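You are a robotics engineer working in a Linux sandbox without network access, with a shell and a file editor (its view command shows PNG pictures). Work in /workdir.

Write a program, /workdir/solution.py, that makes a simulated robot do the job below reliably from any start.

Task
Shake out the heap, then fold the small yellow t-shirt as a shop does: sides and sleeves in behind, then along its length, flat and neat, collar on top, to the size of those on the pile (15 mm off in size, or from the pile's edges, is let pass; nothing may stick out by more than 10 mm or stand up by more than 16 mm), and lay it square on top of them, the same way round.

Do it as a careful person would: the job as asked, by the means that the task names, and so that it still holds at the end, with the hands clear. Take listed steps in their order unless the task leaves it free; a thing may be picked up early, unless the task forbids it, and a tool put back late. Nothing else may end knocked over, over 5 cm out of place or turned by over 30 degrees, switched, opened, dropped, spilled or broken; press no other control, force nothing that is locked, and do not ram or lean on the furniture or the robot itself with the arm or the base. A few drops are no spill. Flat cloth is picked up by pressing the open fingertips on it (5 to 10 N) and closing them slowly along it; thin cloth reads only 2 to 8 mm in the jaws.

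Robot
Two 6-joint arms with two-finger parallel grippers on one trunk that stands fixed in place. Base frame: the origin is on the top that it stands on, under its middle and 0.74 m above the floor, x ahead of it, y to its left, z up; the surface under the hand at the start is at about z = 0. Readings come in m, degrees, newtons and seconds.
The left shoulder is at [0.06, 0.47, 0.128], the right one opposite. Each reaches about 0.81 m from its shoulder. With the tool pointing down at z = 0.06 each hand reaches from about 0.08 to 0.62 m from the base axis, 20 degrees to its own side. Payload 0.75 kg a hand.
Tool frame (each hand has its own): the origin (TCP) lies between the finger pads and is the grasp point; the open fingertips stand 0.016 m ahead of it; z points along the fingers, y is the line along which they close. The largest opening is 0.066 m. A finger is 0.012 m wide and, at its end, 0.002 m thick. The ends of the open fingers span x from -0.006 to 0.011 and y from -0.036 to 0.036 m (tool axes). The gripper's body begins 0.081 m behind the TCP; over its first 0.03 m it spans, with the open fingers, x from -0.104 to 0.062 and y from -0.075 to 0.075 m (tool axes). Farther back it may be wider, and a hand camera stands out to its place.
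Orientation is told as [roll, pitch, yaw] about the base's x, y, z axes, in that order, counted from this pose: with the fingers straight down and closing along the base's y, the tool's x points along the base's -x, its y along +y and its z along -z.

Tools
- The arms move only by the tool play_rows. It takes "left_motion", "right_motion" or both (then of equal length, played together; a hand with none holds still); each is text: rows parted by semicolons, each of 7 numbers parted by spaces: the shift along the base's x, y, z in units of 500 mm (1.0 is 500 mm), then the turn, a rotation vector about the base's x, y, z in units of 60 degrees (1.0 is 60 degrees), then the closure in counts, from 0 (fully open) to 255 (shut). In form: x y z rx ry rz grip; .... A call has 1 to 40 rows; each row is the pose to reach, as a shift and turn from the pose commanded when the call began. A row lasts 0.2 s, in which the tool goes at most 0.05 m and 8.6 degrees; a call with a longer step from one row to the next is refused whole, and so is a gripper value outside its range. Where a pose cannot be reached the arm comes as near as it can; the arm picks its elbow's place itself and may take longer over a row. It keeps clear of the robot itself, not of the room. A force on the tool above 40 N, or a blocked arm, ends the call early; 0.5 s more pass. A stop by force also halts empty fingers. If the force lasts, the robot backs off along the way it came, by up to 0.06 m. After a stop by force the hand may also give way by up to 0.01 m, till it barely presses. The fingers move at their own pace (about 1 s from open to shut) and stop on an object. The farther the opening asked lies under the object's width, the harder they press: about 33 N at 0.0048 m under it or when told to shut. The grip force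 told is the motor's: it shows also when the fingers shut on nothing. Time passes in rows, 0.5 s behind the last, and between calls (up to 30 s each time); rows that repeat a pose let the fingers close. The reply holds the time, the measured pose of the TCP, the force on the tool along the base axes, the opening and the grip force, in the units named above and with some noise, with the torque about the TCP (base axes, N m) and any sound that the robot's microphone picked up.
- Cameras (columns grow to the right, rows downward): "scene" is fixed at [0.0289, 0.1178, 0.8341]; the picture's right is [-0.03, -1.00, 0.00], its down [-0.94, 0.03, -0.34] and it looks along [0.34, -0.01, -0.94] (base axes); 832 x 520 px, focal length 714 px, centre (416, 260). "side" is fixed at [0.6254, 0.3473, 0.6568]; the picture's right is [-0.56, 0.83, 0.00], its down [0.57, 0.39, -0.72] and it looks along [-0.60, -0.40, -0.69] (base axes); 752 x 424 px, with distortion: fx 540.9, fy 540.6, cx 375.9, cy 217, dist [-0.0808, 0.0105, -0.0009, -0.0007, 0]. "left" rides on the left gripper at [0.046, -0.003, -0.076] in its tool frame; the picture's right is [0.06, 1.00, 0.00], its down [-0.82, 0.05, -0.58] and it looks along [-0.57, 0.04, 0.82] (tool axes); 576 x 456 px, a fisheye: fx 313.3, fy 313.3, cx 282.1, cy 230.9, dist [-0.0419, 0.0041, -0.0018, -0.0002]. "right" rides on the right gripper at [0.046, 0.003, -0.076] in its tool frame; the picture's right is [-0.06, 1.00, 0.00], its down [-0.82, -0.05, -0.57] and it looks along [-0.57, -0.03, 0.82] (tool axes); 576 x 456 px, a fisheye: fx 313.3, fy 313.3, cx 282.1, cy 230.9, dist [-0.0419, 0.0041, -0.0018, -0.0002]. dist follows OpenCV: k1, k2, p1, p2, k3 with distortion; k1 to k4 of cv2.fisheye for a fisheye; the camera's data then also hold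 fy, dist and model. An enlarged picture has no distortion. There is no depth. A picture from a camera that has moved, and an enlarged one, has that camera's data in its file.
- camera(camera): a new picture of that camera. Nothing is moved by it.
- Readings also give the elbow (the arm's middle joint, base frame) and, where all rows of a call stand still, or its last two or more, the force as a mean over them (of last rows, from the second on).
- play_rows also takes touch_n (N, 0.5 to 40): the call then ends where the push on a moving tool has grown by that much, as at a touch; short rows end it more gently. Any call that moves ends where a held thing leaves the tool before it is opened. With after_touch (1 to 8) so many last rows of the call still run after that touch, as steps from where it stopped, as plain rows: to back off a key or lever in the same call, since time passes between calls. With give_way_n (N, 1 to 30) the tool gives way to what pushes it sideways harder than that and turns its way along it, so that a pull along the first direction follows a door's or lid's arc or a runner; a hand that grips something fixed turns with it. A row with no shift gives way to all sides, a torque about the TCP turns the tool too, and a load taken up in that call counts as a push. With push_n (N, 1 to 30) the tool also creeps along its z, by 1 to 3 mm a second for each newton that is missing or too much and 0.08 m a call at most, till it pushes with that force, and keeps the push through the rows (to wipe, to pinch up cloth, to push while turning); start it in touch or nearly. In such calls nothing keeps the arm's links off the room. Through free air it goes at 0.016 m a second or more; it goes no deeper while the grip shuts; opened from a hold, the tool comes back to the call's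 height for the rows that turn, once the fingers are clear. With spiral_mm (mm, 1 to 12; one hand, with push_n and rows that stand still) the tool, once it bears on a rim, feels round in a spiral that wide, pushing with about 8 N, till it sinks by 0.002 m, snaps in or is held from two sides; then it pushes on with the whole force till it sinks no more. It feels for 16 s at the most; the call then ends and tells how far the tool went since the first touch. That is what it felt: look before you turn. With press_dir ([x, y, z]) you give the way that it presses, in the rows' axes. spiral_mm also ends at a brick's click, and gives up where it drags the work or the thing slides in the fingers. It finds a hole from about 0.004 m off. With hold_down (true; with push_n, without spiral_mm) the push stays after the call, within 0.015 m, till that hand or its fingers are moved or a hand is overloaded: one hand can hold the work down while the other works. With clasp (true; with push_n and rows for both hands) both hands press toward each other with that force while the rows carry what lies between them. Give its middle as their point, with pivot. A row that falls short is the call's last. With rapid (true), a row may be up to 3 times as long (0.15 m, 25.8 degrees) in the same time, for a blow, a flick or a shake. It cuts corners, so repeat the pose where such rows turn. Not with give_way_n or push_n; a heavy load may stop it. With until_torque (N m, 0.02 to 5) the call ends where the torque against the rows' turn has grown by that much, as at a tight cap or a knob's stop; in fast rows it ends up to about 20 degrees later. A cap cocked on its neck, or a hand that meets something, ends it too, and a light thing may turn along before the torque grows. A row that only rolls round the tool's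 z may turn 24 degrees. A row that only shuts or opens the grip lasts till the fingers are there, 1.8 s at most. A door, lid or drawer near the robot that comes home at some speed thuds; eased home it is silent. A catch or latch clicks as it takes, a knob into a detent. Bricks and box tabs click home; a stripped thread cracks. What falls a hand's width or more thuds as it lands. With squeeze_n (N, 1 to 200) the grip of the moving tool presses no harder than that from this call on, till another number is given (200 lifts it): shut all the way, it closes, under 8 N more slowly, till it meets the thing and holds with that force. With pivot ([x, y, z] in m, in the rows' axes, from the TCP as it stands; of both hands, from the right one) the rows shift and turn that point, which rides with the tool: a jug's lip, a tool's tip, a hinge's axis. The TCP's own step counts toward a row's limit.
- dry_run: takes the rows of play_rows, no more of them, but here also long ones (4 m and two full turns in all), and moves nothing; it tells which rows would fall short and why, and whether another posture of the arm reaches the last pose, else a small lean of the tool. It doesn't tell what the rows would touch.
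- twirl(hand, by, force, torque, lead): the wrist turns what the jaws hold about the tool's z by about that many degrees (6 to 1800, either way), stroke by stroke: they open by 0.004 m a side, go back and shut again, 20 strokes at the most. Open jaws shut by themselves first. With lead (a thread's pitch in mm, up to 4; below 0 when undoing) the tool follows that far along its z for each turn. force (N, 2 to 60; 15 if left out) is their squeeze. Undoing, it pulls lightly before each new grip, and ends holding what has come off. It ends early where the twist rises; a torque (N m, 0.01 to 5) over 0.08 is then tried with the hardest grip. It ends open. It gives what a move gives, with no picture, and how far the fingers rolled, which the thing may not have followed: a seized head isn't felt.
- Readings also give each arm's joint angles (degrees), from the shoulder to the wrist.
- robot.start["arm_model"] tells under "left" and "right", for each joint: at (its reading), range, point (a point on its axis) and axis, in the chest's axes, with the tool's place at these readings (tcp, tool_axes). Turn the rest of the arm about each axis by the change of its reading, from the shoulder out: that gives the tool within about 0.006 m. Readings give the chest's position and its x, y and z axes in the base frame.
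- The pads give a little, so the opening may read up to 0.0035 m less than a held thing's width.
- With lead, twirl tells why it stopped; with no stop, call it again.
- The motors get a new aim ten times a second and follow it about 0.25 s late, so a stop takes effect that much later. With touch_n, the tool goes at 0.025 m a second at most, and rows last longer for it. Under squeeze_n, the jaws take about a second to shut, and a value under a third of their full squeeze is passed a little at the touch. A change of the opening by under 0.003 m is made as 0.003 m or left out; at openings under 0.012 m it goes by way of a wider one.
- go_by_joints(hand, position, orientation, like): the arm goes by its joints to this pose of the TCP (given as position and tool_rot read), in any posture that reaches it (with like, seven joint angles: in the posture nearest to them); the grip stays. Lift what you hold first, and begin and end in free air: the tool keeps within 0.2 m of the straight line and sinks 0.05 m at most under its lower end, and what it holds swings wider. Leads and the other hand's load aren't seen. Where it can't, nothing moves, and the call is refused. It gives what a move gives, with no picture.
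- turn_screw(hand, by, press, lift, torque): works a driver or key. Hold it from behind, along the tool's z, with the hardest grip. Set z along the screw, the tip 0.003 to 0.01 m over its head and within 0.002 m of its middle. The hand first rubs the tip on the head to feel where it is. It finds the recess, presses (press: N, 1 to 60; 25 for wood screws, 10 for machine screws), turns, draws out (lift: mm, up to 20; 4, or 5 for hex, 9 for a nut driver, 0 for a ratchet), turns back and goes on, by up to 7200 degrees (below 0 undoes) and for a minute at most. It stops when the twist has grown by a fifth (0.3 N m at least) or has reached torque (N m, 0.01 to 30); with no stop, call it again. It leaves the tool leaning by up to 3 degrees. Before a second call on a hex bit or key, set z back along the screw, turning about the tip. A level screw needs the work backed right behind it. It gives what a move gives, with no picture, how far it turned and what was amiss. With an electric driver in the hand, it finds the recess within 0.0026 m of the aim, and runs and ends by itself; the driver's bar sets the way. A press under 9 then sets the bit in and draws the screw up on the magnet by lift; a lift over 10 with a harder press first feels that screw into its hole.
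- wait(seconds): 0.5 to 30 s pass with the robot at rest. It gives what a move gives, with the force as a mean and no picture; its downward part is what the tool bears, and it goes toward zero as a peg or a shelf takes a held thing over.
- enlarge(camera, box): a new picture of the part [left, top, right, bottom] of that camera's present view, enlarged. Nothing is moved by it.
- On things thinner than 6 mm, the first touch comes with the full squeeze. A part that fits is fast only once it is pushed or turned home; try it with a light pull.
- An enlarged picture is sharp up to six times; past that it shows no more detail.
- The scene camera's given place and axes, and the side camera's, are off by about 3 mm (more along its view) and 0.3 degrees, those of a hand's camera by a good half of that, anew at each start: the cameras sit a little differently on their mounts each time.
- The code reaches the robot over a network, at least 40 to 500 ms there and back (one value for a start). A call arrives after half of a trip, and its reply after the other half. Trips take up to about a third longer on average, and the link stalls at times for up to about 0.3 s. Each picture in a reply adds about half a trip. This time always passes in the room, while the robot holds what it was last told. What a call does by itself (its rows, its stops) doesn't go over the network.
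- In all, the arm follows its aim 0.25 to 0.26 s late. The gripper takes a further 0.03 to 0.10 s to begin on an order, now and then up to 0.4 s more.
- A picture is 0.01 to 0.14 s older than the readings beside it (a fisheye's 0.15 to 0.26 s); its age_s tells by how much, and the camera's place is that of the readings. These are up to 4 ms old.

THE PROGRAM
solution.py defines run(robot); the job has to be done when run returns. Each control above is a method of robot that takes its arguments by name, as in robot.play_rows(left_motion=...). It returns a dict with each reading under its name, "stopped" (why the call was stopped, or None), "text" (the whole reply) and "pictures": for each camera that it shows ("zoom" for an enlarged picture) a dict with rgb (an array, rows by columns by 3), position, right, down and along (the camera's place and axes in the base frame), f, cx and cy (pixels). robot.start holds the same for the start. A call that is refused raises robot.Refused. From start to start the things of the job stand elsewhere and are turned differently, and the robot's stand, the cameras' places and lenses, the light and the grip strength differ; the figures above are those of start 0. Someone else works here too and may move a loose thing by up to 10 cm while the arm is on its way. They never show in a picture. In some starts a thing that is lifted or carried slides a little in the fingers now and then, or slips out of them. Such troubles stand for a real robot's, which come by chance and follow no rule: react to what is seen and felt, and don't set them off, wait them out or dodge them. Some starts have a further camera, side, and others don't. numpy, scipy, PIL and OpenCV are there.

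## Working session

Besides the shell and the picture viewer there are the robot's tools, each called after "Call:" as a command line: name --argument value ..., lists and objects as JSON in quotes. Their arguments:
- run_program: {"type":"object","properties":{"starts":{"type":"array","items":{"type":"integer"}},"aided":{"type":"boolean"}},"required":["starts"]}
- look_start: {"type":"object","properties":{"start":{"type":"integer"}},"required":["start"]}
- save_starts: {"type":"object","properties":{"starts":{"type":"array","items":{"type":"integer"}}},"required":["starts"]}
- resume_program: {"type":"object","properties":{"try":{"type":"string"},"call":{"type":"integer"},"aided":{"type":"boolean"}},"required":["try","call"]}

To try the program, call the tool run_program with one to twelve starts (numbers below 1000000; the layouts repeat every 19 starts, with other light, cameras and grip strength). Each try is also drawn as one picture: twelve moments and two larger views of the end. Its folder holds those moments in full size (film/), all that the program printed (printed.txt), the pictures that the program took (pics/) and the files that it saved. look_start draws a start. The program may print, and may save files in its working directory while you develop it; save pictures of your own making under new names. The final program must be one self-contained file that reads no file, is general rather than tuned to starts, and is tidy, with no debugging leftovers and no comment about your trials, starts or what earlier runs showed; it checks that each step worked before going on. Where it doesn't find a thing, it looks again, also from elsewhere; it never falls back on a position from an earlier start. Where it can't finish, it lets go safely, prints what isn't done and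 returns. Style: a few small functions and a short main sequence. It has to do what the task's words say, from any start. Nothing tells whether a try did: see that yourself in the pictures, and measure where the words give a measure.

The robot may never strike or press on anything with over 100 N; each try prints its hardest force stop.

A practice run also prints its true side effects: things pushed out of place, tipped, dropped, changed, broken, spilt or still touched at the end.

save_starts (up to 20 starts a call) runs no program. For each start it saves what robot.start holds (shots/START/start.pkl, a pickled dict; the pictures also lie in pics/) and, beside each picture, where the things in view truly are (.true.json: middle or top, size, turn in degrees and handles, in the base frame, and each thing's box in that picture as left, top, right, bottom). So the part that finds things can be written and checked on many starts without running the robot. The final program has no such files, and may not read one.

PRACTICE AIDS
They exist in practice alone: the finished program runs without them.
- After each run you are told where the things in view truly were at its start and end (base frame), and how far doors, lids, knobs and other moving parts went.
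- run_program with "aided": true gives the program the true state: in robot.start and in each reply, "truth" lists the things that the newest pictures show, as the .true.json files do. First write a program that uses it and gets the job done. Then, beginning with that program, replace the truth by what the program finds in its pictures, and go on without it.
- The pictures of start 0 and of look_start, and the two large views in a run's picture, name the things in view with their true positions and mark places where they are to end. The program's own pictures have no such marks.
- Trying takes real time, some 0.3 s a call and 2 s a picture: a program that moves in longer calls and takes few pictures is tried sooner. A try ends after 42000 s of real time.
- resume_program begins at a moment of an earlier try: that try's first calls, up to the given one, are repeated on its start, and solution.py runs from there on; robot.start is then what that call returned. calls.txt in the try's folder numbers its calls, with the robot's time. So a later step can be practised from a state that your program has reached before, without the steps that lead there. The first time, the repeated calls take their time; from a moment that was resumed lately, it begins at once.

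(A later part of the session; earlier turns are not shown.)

View /workdir/dev/m.png

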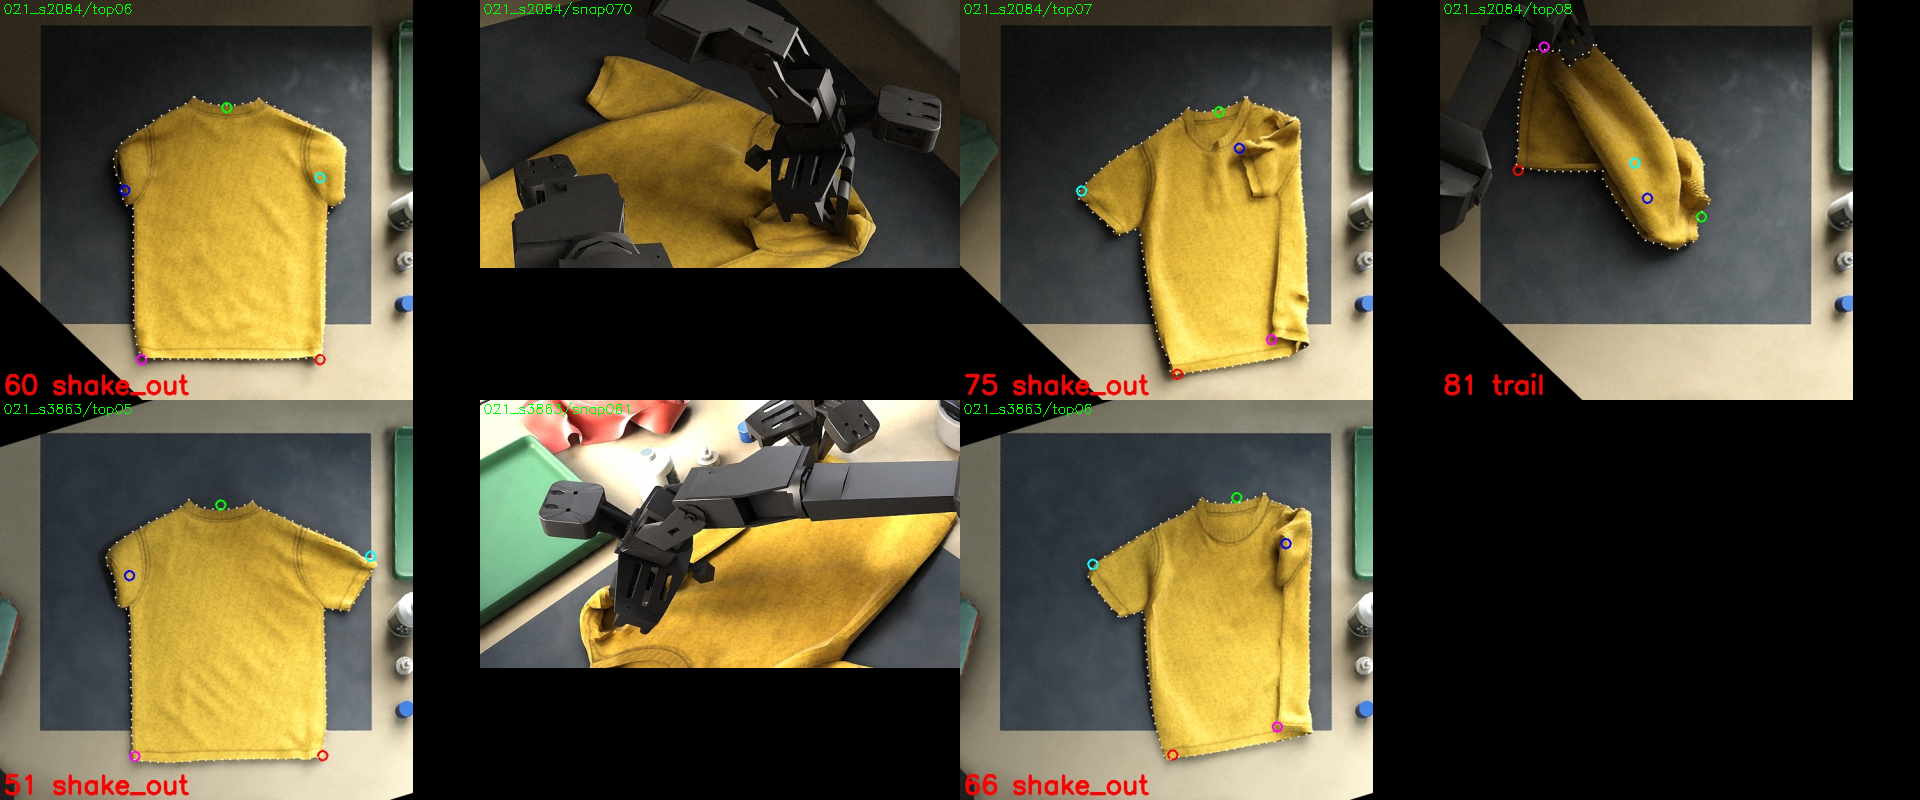

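```bash
cd /workdir; wc -l dev/*.py | tail -50; cat dev/core.py
```

```text
   253 dev/job_017.py
   271 dev/job_018.py
   416 dev/job_020.py
    24 dev/k1.py
    16 dev/k2.py
    22 dev/k3.py
    20 dev/k4.py
    17 dev/k5.py
   195 dev/lib.py
    16 dev/mont.py
    15 dev/q1.py
     9 dev/q10.py
    17 dev/q11.py
     9 dev/q12.py
    11 dev/q13.py
    13 dev/q14.py
    31 dev/q15.py
    13 dev/q16.py
    12 dev/q17.py
    34 dev/q18.py
    24 dev/q19.py
    13 dev/q2.py
     2 dev/q20.py
    13 dev/q21.py
    26 dev/q22.py
    12 dev/q23.py
    16 dev/q24.py
    11 dev/q3.py
    19 dev/q4.py
    14 dev/q5.py
    17 dev/q6.py
    14 dev/q7.py
    14 dev/q8.py
    46 dev/q9.py
    20 dev/t1.py
    36 dev/t2.py
    14 dev/t3.py
    14 dev/t4.py
    19 dev/t5.py
    14 dev/t6.py
    13 dev/t7.py
    12 dev/tops.py
     6 dev/util.py
    16 dev/v1.py
    22 dev/v2.py
   127 dev/v3.py
   112 dev/v4.py
    41 dev/v5.py
     7 dev/v6.py
  5871 total
import cv2
import numpy as np
from scipy import ndimage, optimize
from scipy.spatial.transform import Rotation as Rot

HANDS = ('left', 'right')
SIDE = {'left': 1, 'right': -1}
DOWN = np.array([0.0, 0.0, -1.0])
TIP = 0.016                      # fingertips ahead of the TCP
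UPPER, FORE, HAND = 0.306, 0.30, 0.20
JAWS = 0.066
LEANS = np.array(sorted(np.arange(-40, 100, 0.5), key=abs))


class Mishap(Exception):
    """A step did not go as planned."""


# ---------------------------------------------------------------- geometry

def unit(v):
    return np.asarray(v, float) / (np.linalg.norm(v, axis=-1, keepdims=True) + 1e-12)


def dist(a, b):
    return np.linalg.norm(np.subtract(a, b), axis=-1)


def heading(v):
    return np.degrees(np.arctan2(v[1], v[0]))


def toward(deg):
    return np.array([np.cos(np.radians(deg)), np.sin(np.radians(deg))])


def near_angle(deg, to, period=360):
    return to + (deg - to + period / 2) % period - period / 2


def placed(frame, points):
    """Points given as (ahead, left) in a frame (x, y, heading), in the base frame."""
    return np.asarray(points) @ [toward(frame[2]), toward(frame[2] + 90)] + frame[:2]


def within(frame, points):
    return (np.asarray(points) - frame[:2]) @ np.transpose([toward(frame[2]), toward(frame[2] + 90)])


def close_to(frame, goal, metres, degrees):
    return dist(frame[:2], goal[:2]) < metres and abs(frame[2] - goal[2]) < degrees


def dotted(corners, gap=0.01):
    return np.vstack([np.linspace(a, b, max(1, round(dist(a, b) / gap)), endpoint=False)
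                      for a, b in zip(corners[:-1], corners[1:])])


# ---------------------------------------------------------------- arms

def spot(xy, z, yaw, tilt=(0, 0)):
    """A waypoint: the fingertips' place, the yaw, and the way the fingers lean (degrees along x, y)."""
    return np.array([xy[0], xy[1], z, yaw, tilt[0], tilt[1]], float)


def tilted(tilt):
    return Rot.from_rotvec(np.asarray(tilt) @ [[0, -1, 0], [1, 0, 0]], degrees=True)


class Arms:
    """Moves the fingertips along waypoints, leaning the tool outward as far as the reach needs."""

    def __init__(self, robot):
        self.robot, self.reading = robot, robot.start
        self.shoulder = {h: np.add(robot.start['chest position'], robot.start['arm_model'][h]['point'][1])
                         for h in HANDS}
        self.gap = {h: JAWS for h in HANDS}
        self.pose, self.spot = {}, {}
        for h in HANDS:
            self.take_reading(h)

    def take_reading(self, h):
        p, rot = np.array(self.reading[h + '_position']), Rot.from_euler('xyz', self.reading[h + '_tool_rot'], True)
        z = rot.apply(DOWN)
        tilt = unit(z[:2]) * np.degrees(np.arccos(min(1, -z[2])))
        yaw = (tilted(tilt).inv() * rot).as_rotvec(degrees=True)[2]
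        tips = p + TIP * z
        self.pose[h], self.spot[h] = (p, rot), spot(tips, tips[2], near_angle(yaw, self.azimuth(h, p)), tilt)

    def azimuth(self, h, xy):
        return heading(xy[:2] - self.shoulder[h][:2])

    def radius(self, h, xy):
        return dist(xy[:2], self.shoulder[h][:2])

    def pose_at(self, h, w):
        rots = tilted(w[4:] + LEANS[:, None] * toward(self.azimuth(h, w)))
        z = rots.apply(DOWN)
        wrist = w[:3] - (HAND + TIP) * z - self.shoulder[h]
        d = np.linalg.norm(wrist, axis=1)
        rise = np.arcsin(wrist[:, 2] / d) + np.arccos(np.minimum(1, (UPPER ** 2 + d ** 2 - FORE ** 2) / (2 * UPPER * d)))
        elbow = UPPER * np.c_[unit(wrist[:, :2]) * np.cos(rise)[:, None], np.sin(rise)]
        beyond = np.maximum(0, d - 0.585)
        cramped = ((unit(wrist - elbow) * z).sum(1) < -0.5) | (dist(wrist[:, :2], 0) < 0.19)
        k = np.argmin(beyond + cramped)
        return w[:3] - TIP * z[k] - beyond[k] * unit(wrist[k]), rots[k] * Rot.from_euler('z', w[3], True)

    def call(self, control, hands, **arguments):
        try:
            self.reading = control(**arguments)
        except self.robot.Refused as refusal:
            for h in hands:
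                self.take_reading(h)
            raise Mishap(f'a move was refused: {refusal}')

    def play(self, rows, **options):
        """rows: for each hand a list of (waypoint, opening)."""
        empty = not any(map(self.holds, rows)) or 'push_n' in options
        for first in range(0, len(next(iter(rows.values()))), 40):
            motions = {}
            for h in rows:
                (p0, rot0), lines = self.pose[h], []
                for self.spot[h], self.gap[h] in rows[h][first:first + 40]:
                    p, rot = self.pose[h] = self.pose_at(h, self.spot[h])
                    numbers = [*(p - p0) / 0.5, *(rot * rot0.inv()).as_rotvec(degrees=True) / 60]
                    lines.append(' '.join(f'{v:.5f}' for v in numbers) + f' {255 * (1 - self.gap[h] / JAWS):.0f}')
                motions[h + '_motion'] = '; '.join(lines)
            self.call(self.robot.play_rows, rows, **motions, **options)
            if self.reading['stopped'] or 'out of reach' in self.reading['text']:
                for h in rows:
                    self.take_reading(h)
            if self.reading['stopped'] and not (empty and 'left the tool' in self.reading['stopped']):
                raise Mishap(self.reading['stopped'])

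    def move(self, ways, step=0.045, gap=None, **options):
        """ways: for each hand as many waypoints; step: the longest row, for all legs or leg by leg."""
        rows = {h: [self.spot[h]] for h in ways}
        most = np.radians(24 if options.get('rapid') else 8)
        for leg, longest in enumerate(np.broadcast_to(step, len(next(iter(ways.values()))))):
            for n in range(1, 80):
                lines = {h: np.linspace(rows[h][-1], ways[h][leg], n + 1) for h in ways}
                poses = [[self.pose_at(h, w) for w in lines[h]] for h in ways]
                if all(dist(a[0], b[0]) <= longest and (b[1] * a[1].inv()).magnitude() <= most
                       for line in poses for a, b in zip(line, line[1:])):
                    break
            for h in ways:
                rows[h].extend(lines[h][1:])
        self.play({h: [(w, self.gap[h] if gap is None else gap) for w in rows[h][1:]] for h in ways}, **options)

    def jump(self, h, w):
        p, rot = self.pose[h] = self.pose_at(h, w)
        self.spot[h] = w
        self.call(self.robot.go_by_joints, [h], hand=h, position=p.tolist(), orientation=rot.as_euler('xyz', True).tolist())

    def holds(self, h):
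        return 0.0004 < self.reading[h + '_grip_width'] and self.gap[h] == 0

    def lag(self, h):
        return np.r_[self.pose[h][0] - self.reading[h + '_position'], 0, 0, 0]


PARK = {'left': spot((0.28, 0.47), 0.2, 0), 'right': spot((0.2, -0.3), 0.2, 50)}


def raised(w, z):
    return spot(w, z, w[3], w[4:])


def park(arms, hands=HANDS):
    arms.move({h: [raised(arms.spot[h], max(0.13, arms.spot[h][2])), PARK[h]] for h in hands})
    for h in hands:
        arms.jump(h, PARK[h])


def let_go(arms, hands=HANDS, gap=0.04):
    arms.play({h: [(arms.spot[h], gap)] for h in hands})


def clear_hands(arms):
    let_go(arms, gap=0.05)
    park(arms)


def level(arms, h, w):
    """The waypoint, leant and if need be turned so that both fingertips meet the table together."""
    def uneven(choice):
        return abs(arms.pose_at(h, choice)[1].apply([0, 1, 0])[2])
    swing = near_angle(arms.azimuth(h, w), w[3], 180) - w[3]
    choices = [spot(w, w[2], yaw, w[4:] + lean * toward(yaw)) for yaw in w[3] + swing * np.linspace(0, 1, 7)
               for lean in sorted(range(-35, 36, 5), key=abs)]
    return next((c for c in choices if uneven(c) < 0.06), w)


def pinch(arms, spots, gap=0.04, middle=None):
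    """Press the open fingertips on the cloth and shut them; after a miss try wider, and nearer the middle if given."""
    spots = {h: level(arms, h, raised(w, w[2] + 0.003)) for h, w in spots.items()}
    arms.move({h: [raised(w, 0.13), raised(w, w[2] + 0.03), w] for h, w in spots.items()}, [0.048, 0.045, 0.015], gap)
    for wider in 0.008, 0.016, 0.016:
        for _ in range(3):
            arms.play({h: [(w, arms.gap[h])] * 2 + [(w, 0)] for h, w in spots.items()}, push_n=8)
            if not arms.reading['stopped']:
                break
        spots = {h: w for h, w in spots.items() if arms.reading[h + '_grip_width'] < 0.0012}
        if not spots:
            return
        arms.play({h: [(raised(w, w[2] + 0.045), opening) for opening in (0, 0, gap + wider)] for h, w in spots.items()})
        if middle is not None:
            spots = {h: np.r_[w[:2] + 0.01 * unit(middle - w[:2]), w[2:]] for h, w in spots.items()}
        arms.move({h: [w] for h, w in spots.items()}, 0.015)
    raise Mishap('the fingers caught no cloth')


def posed(hold, frame, z=0, shift=(0, 0), tilt=(0, 0)):
    """The hands' waypoints for a hold, which gives them within a frame."""
    return {h: spot(placed(frame, w[:2] + shift), z, w[3] + frame[2], placed((0, 0, frame[2]), w[4:] + tilt))
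            for h, w in hold.items()}


def carry(arms, hold, stations, step=0.04, trim=False, **options):
    """Move a hold through stations; trim makes up for how far the hands now trail their command."""
    arms.move({h: [posed(hold, *station)[h] + trim * arms.lag(h) for station in stations] for h in hold}, step, **options)
    if any(arms.gap[h] == 0 and not arms.holds(h) for h in hold):
        raise Mishap('the cloth slipped from the fingers')


# ---------------------------------------------------------------- seeing

def project(cam, points):
    d = np.asarray(points, float) - cam['position']
    x, y, z = d @ cam['right'], d @ cam['down'], d @ cam['along']
    if cam.get('model') == 'fisheye':
        r = np.hypot(x, y) + 1e-9
        a = np.arctan2(r, z)
        s = a * np.polyval([*cam['dist'][::-1], 1], a * a) / r
    else:
        s = 1 / np.maximum(z, 1e-3)
        if cam.get('model') == 'radial':
            s = s * np.polyval([*cam['dist'][1::-1], 1], (x * x + y * y) * s * s)
    return np.stack([cam['f'] * x * s + cam['cx'], cam['f'] * y * s + cam['cy']], -1)


MAP_CORNER, MAP_SIZE = np.array([0.70, 0.65]), (900, 660)      # a plan of the table, 1 mm a pixel


def to_map(xy):
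    return (MAP_CORNER - xy)[..., ::-1] * 1000


def from_map(uv):
    return MAP_CORNER - np.asarray(uv)[..., ::-1] / 1000


GRID = from_map(np.dstack(np.meshgrid(*map(np.arange, MAP_SIZE))))


def plan_view(cam, z, grid=GRID):
    uv = project(cam, np.dstack([grid, np.full(grid.shape[:2], z)]))
    return cv2.remap(cam['rgb'], uv.astype('f4'), None, cv2.INTER_LINEAR)


def sample(plan, xy):
    return ndimage.map_coordinates(plan, np.moveaxis(to_map(xy), -1, 0)[::-1], order=1, mode='nearest')


def largest(maybe, sure):
    maybe = cv2.morphologyEx(maybe.astype('u1'), cv2.MORPH_OPEN, np.ones((3, 3)))
    n, parts = cv2.connectedComponents(cv2.morphologyEx(maybe, cv2.MORPH_CLOSE, np.ones((5, 5))))
    sizes = np.bincount(parts[sure & (parts > 0)], minlength=n)
    return ndimage.binary_fill_holes((parts == np.argmax(sizes)) & (sizes.max() > 2000))


def channels(rgb, blur):
    return cv2.GaussianBlur(rgb.astype('f4'), (0, 0), blur).transpose(2, 0, 1)


def yellowness(rgb, blur):
    r, g, b = channels(rgb, blur)
    return (np.minimum(r, g) - b) / (np.maximum(r, g) + 12) * ((g > 0.45 * r) & (g < 1.1 * r))


def yellow(plan, first):
    """The largest yellow patch; pale or glaring cloth counts where the table looked paler in the first plan."""
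    now, table = yellowness(plan, 1), yellowness(first, 2)
    table[ndimage.maximum_filter(table, 21) > 0.45] = 0
    least = ndimage.maximum_filter(table, 7).clip(0.04) + np.interp(plan[..., 0], [170, 215], [0.2, 0.07])
    return largest((now > 0.38) | (now > least) & (abs(GRID[..., 1] - 0.07) < 0.25), now > 0.38)


def green(plan, _):
    r, g, b = channels(plan, 2)
    tint = (g - 0.65 * r - 0.35 * b) / (g + 6)
    mask = (tint > np.median(tint[g > 0]) + 0.1) & (GRID[..., 1] > 0)
    return largest(mask, mask)


class Patch:
    """A shape on the table: its outline, and the distance from it (negative inside)."""

    def __init__(self, mask):
        self.area = mask.sum() / 1e6
        self.middle = GRID[mask].mean(0)
        self.outline = from_map(max(cv2.findContours(mask.astype('u1'), cv2.RETR_EXTERNAL, cv2.CHAIN_APPROX_NONE)[0], key=len)[:, 0])
        self.field = (ndimage.distance_transform_edt(~mask) - ndimage.distance_transform_edt(mask)) / 1000

    def off(self, xy):
        return sample(self.field, xy)

    def nearest(self, xy):
        return self.outline[np.argmin(dist(self.outline, xy))]

    def tip(self, score, inset=0.016):
        """A point just inside the outline where the score is highest."""
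        end = self.outline[np.argmax(score)]
        return end + inset * unit(GRID[(dist(GRID, end) < 0.035) & (self.field < 0)].mean(0) - end)


class Pattern:
    """A symmetric outline, given by the named parts of its left half, in order from far to near."""

    def __init__(self, **half):
        half = {name: dotted(corners, 0.005 if name == 'collar' else 0.012) for name, corners in half.items()}
        self.parts = {name: np.vstack([points, points * [1, -1]]) for name, points in half.items()}
        line = np.vstack(list(half.values()))
        beside = line + 0.022 * unit(np.gradient(line, axis=0)) @ [[0, -1], [1, 0]]
        self.points, self.around = (np.vstack([points, points * [1, -1]]) for points in (line, beside[::2]))

    def fit(self, patch, headings=range(-180, 180, 4)):
        """The frame in which the pattern best matches the patch, and how much of each part matches."""
        def misfit(angle):
            on, around = (placed((0, 0, angle), points) for points in (self.points, self.around))
            origins = np.vstack([patch.outline[::6] - anchor for anchor in (on[0], on[-1])])
            cost = (np.minimum(abs(patch.off(origins[:, None] + on)), 0.015).mean(1)
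                    + np.clip(0.008 - patch.off(origins[:, None] + around), 0, 0.025).mean(1))
            return cost.min(), *origins[np.argmin(cost)], angle
        frame = optimize.least_squares(lambda f: patch.off(placed(f, self.points)), min(map(misfit, headings))[1:],
                                       loss='cauchy', f_scale=0.004, x_scale=[0.01, 0.01, 3]).x
        return frame, {name: np.mean(abs(patch.off(placed(frame, part))) < 0.01) for name, part in self.parts.items()}


# The flat shirt as (ahead, left) from the top of its collar, and a folded one from its middle.
CUFF, ARMPIT, HEM = (-0.105, 0.232), (-0.168, 0.147), (-0.385, 0.145)
SHIRT = Pattern(collar=[(-0.011, 0), (-0.008, 0.03), (0, 0.05), (-0.012, 0.06), (-0.02, 0.077)],
                shoulders=[(-0.02, 0.077), (-0.042, 0.125), (-0.07, 0.18)],
                sleeves=[(-0.07, 0.18), CUFF, (-0.178, 0.184), ARMPIT], sides=[ARMPIT, HEM], hem=[HEM, (HEM[0], 0)])
BODY = Pattern(sides=[(-0.22, HEM[1]), HEM], hem=[HEM, (HEM[0], 0)])
FOLDED = Pattern(collar=[(0.089, 0), (0.09, 0.03), (0.094, 0.046), (0.087, 0.054), (0.08, 0.073), (0.068, 0.084)],
                 sides=[(0.068, 0.084), (0.053, 0.085), (-0.078, 0.08)],
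                 fold=[(-0.078, 0.08), (-0.091, 0.066), (-0.098, 0.018), (-0.098, 0)])
```

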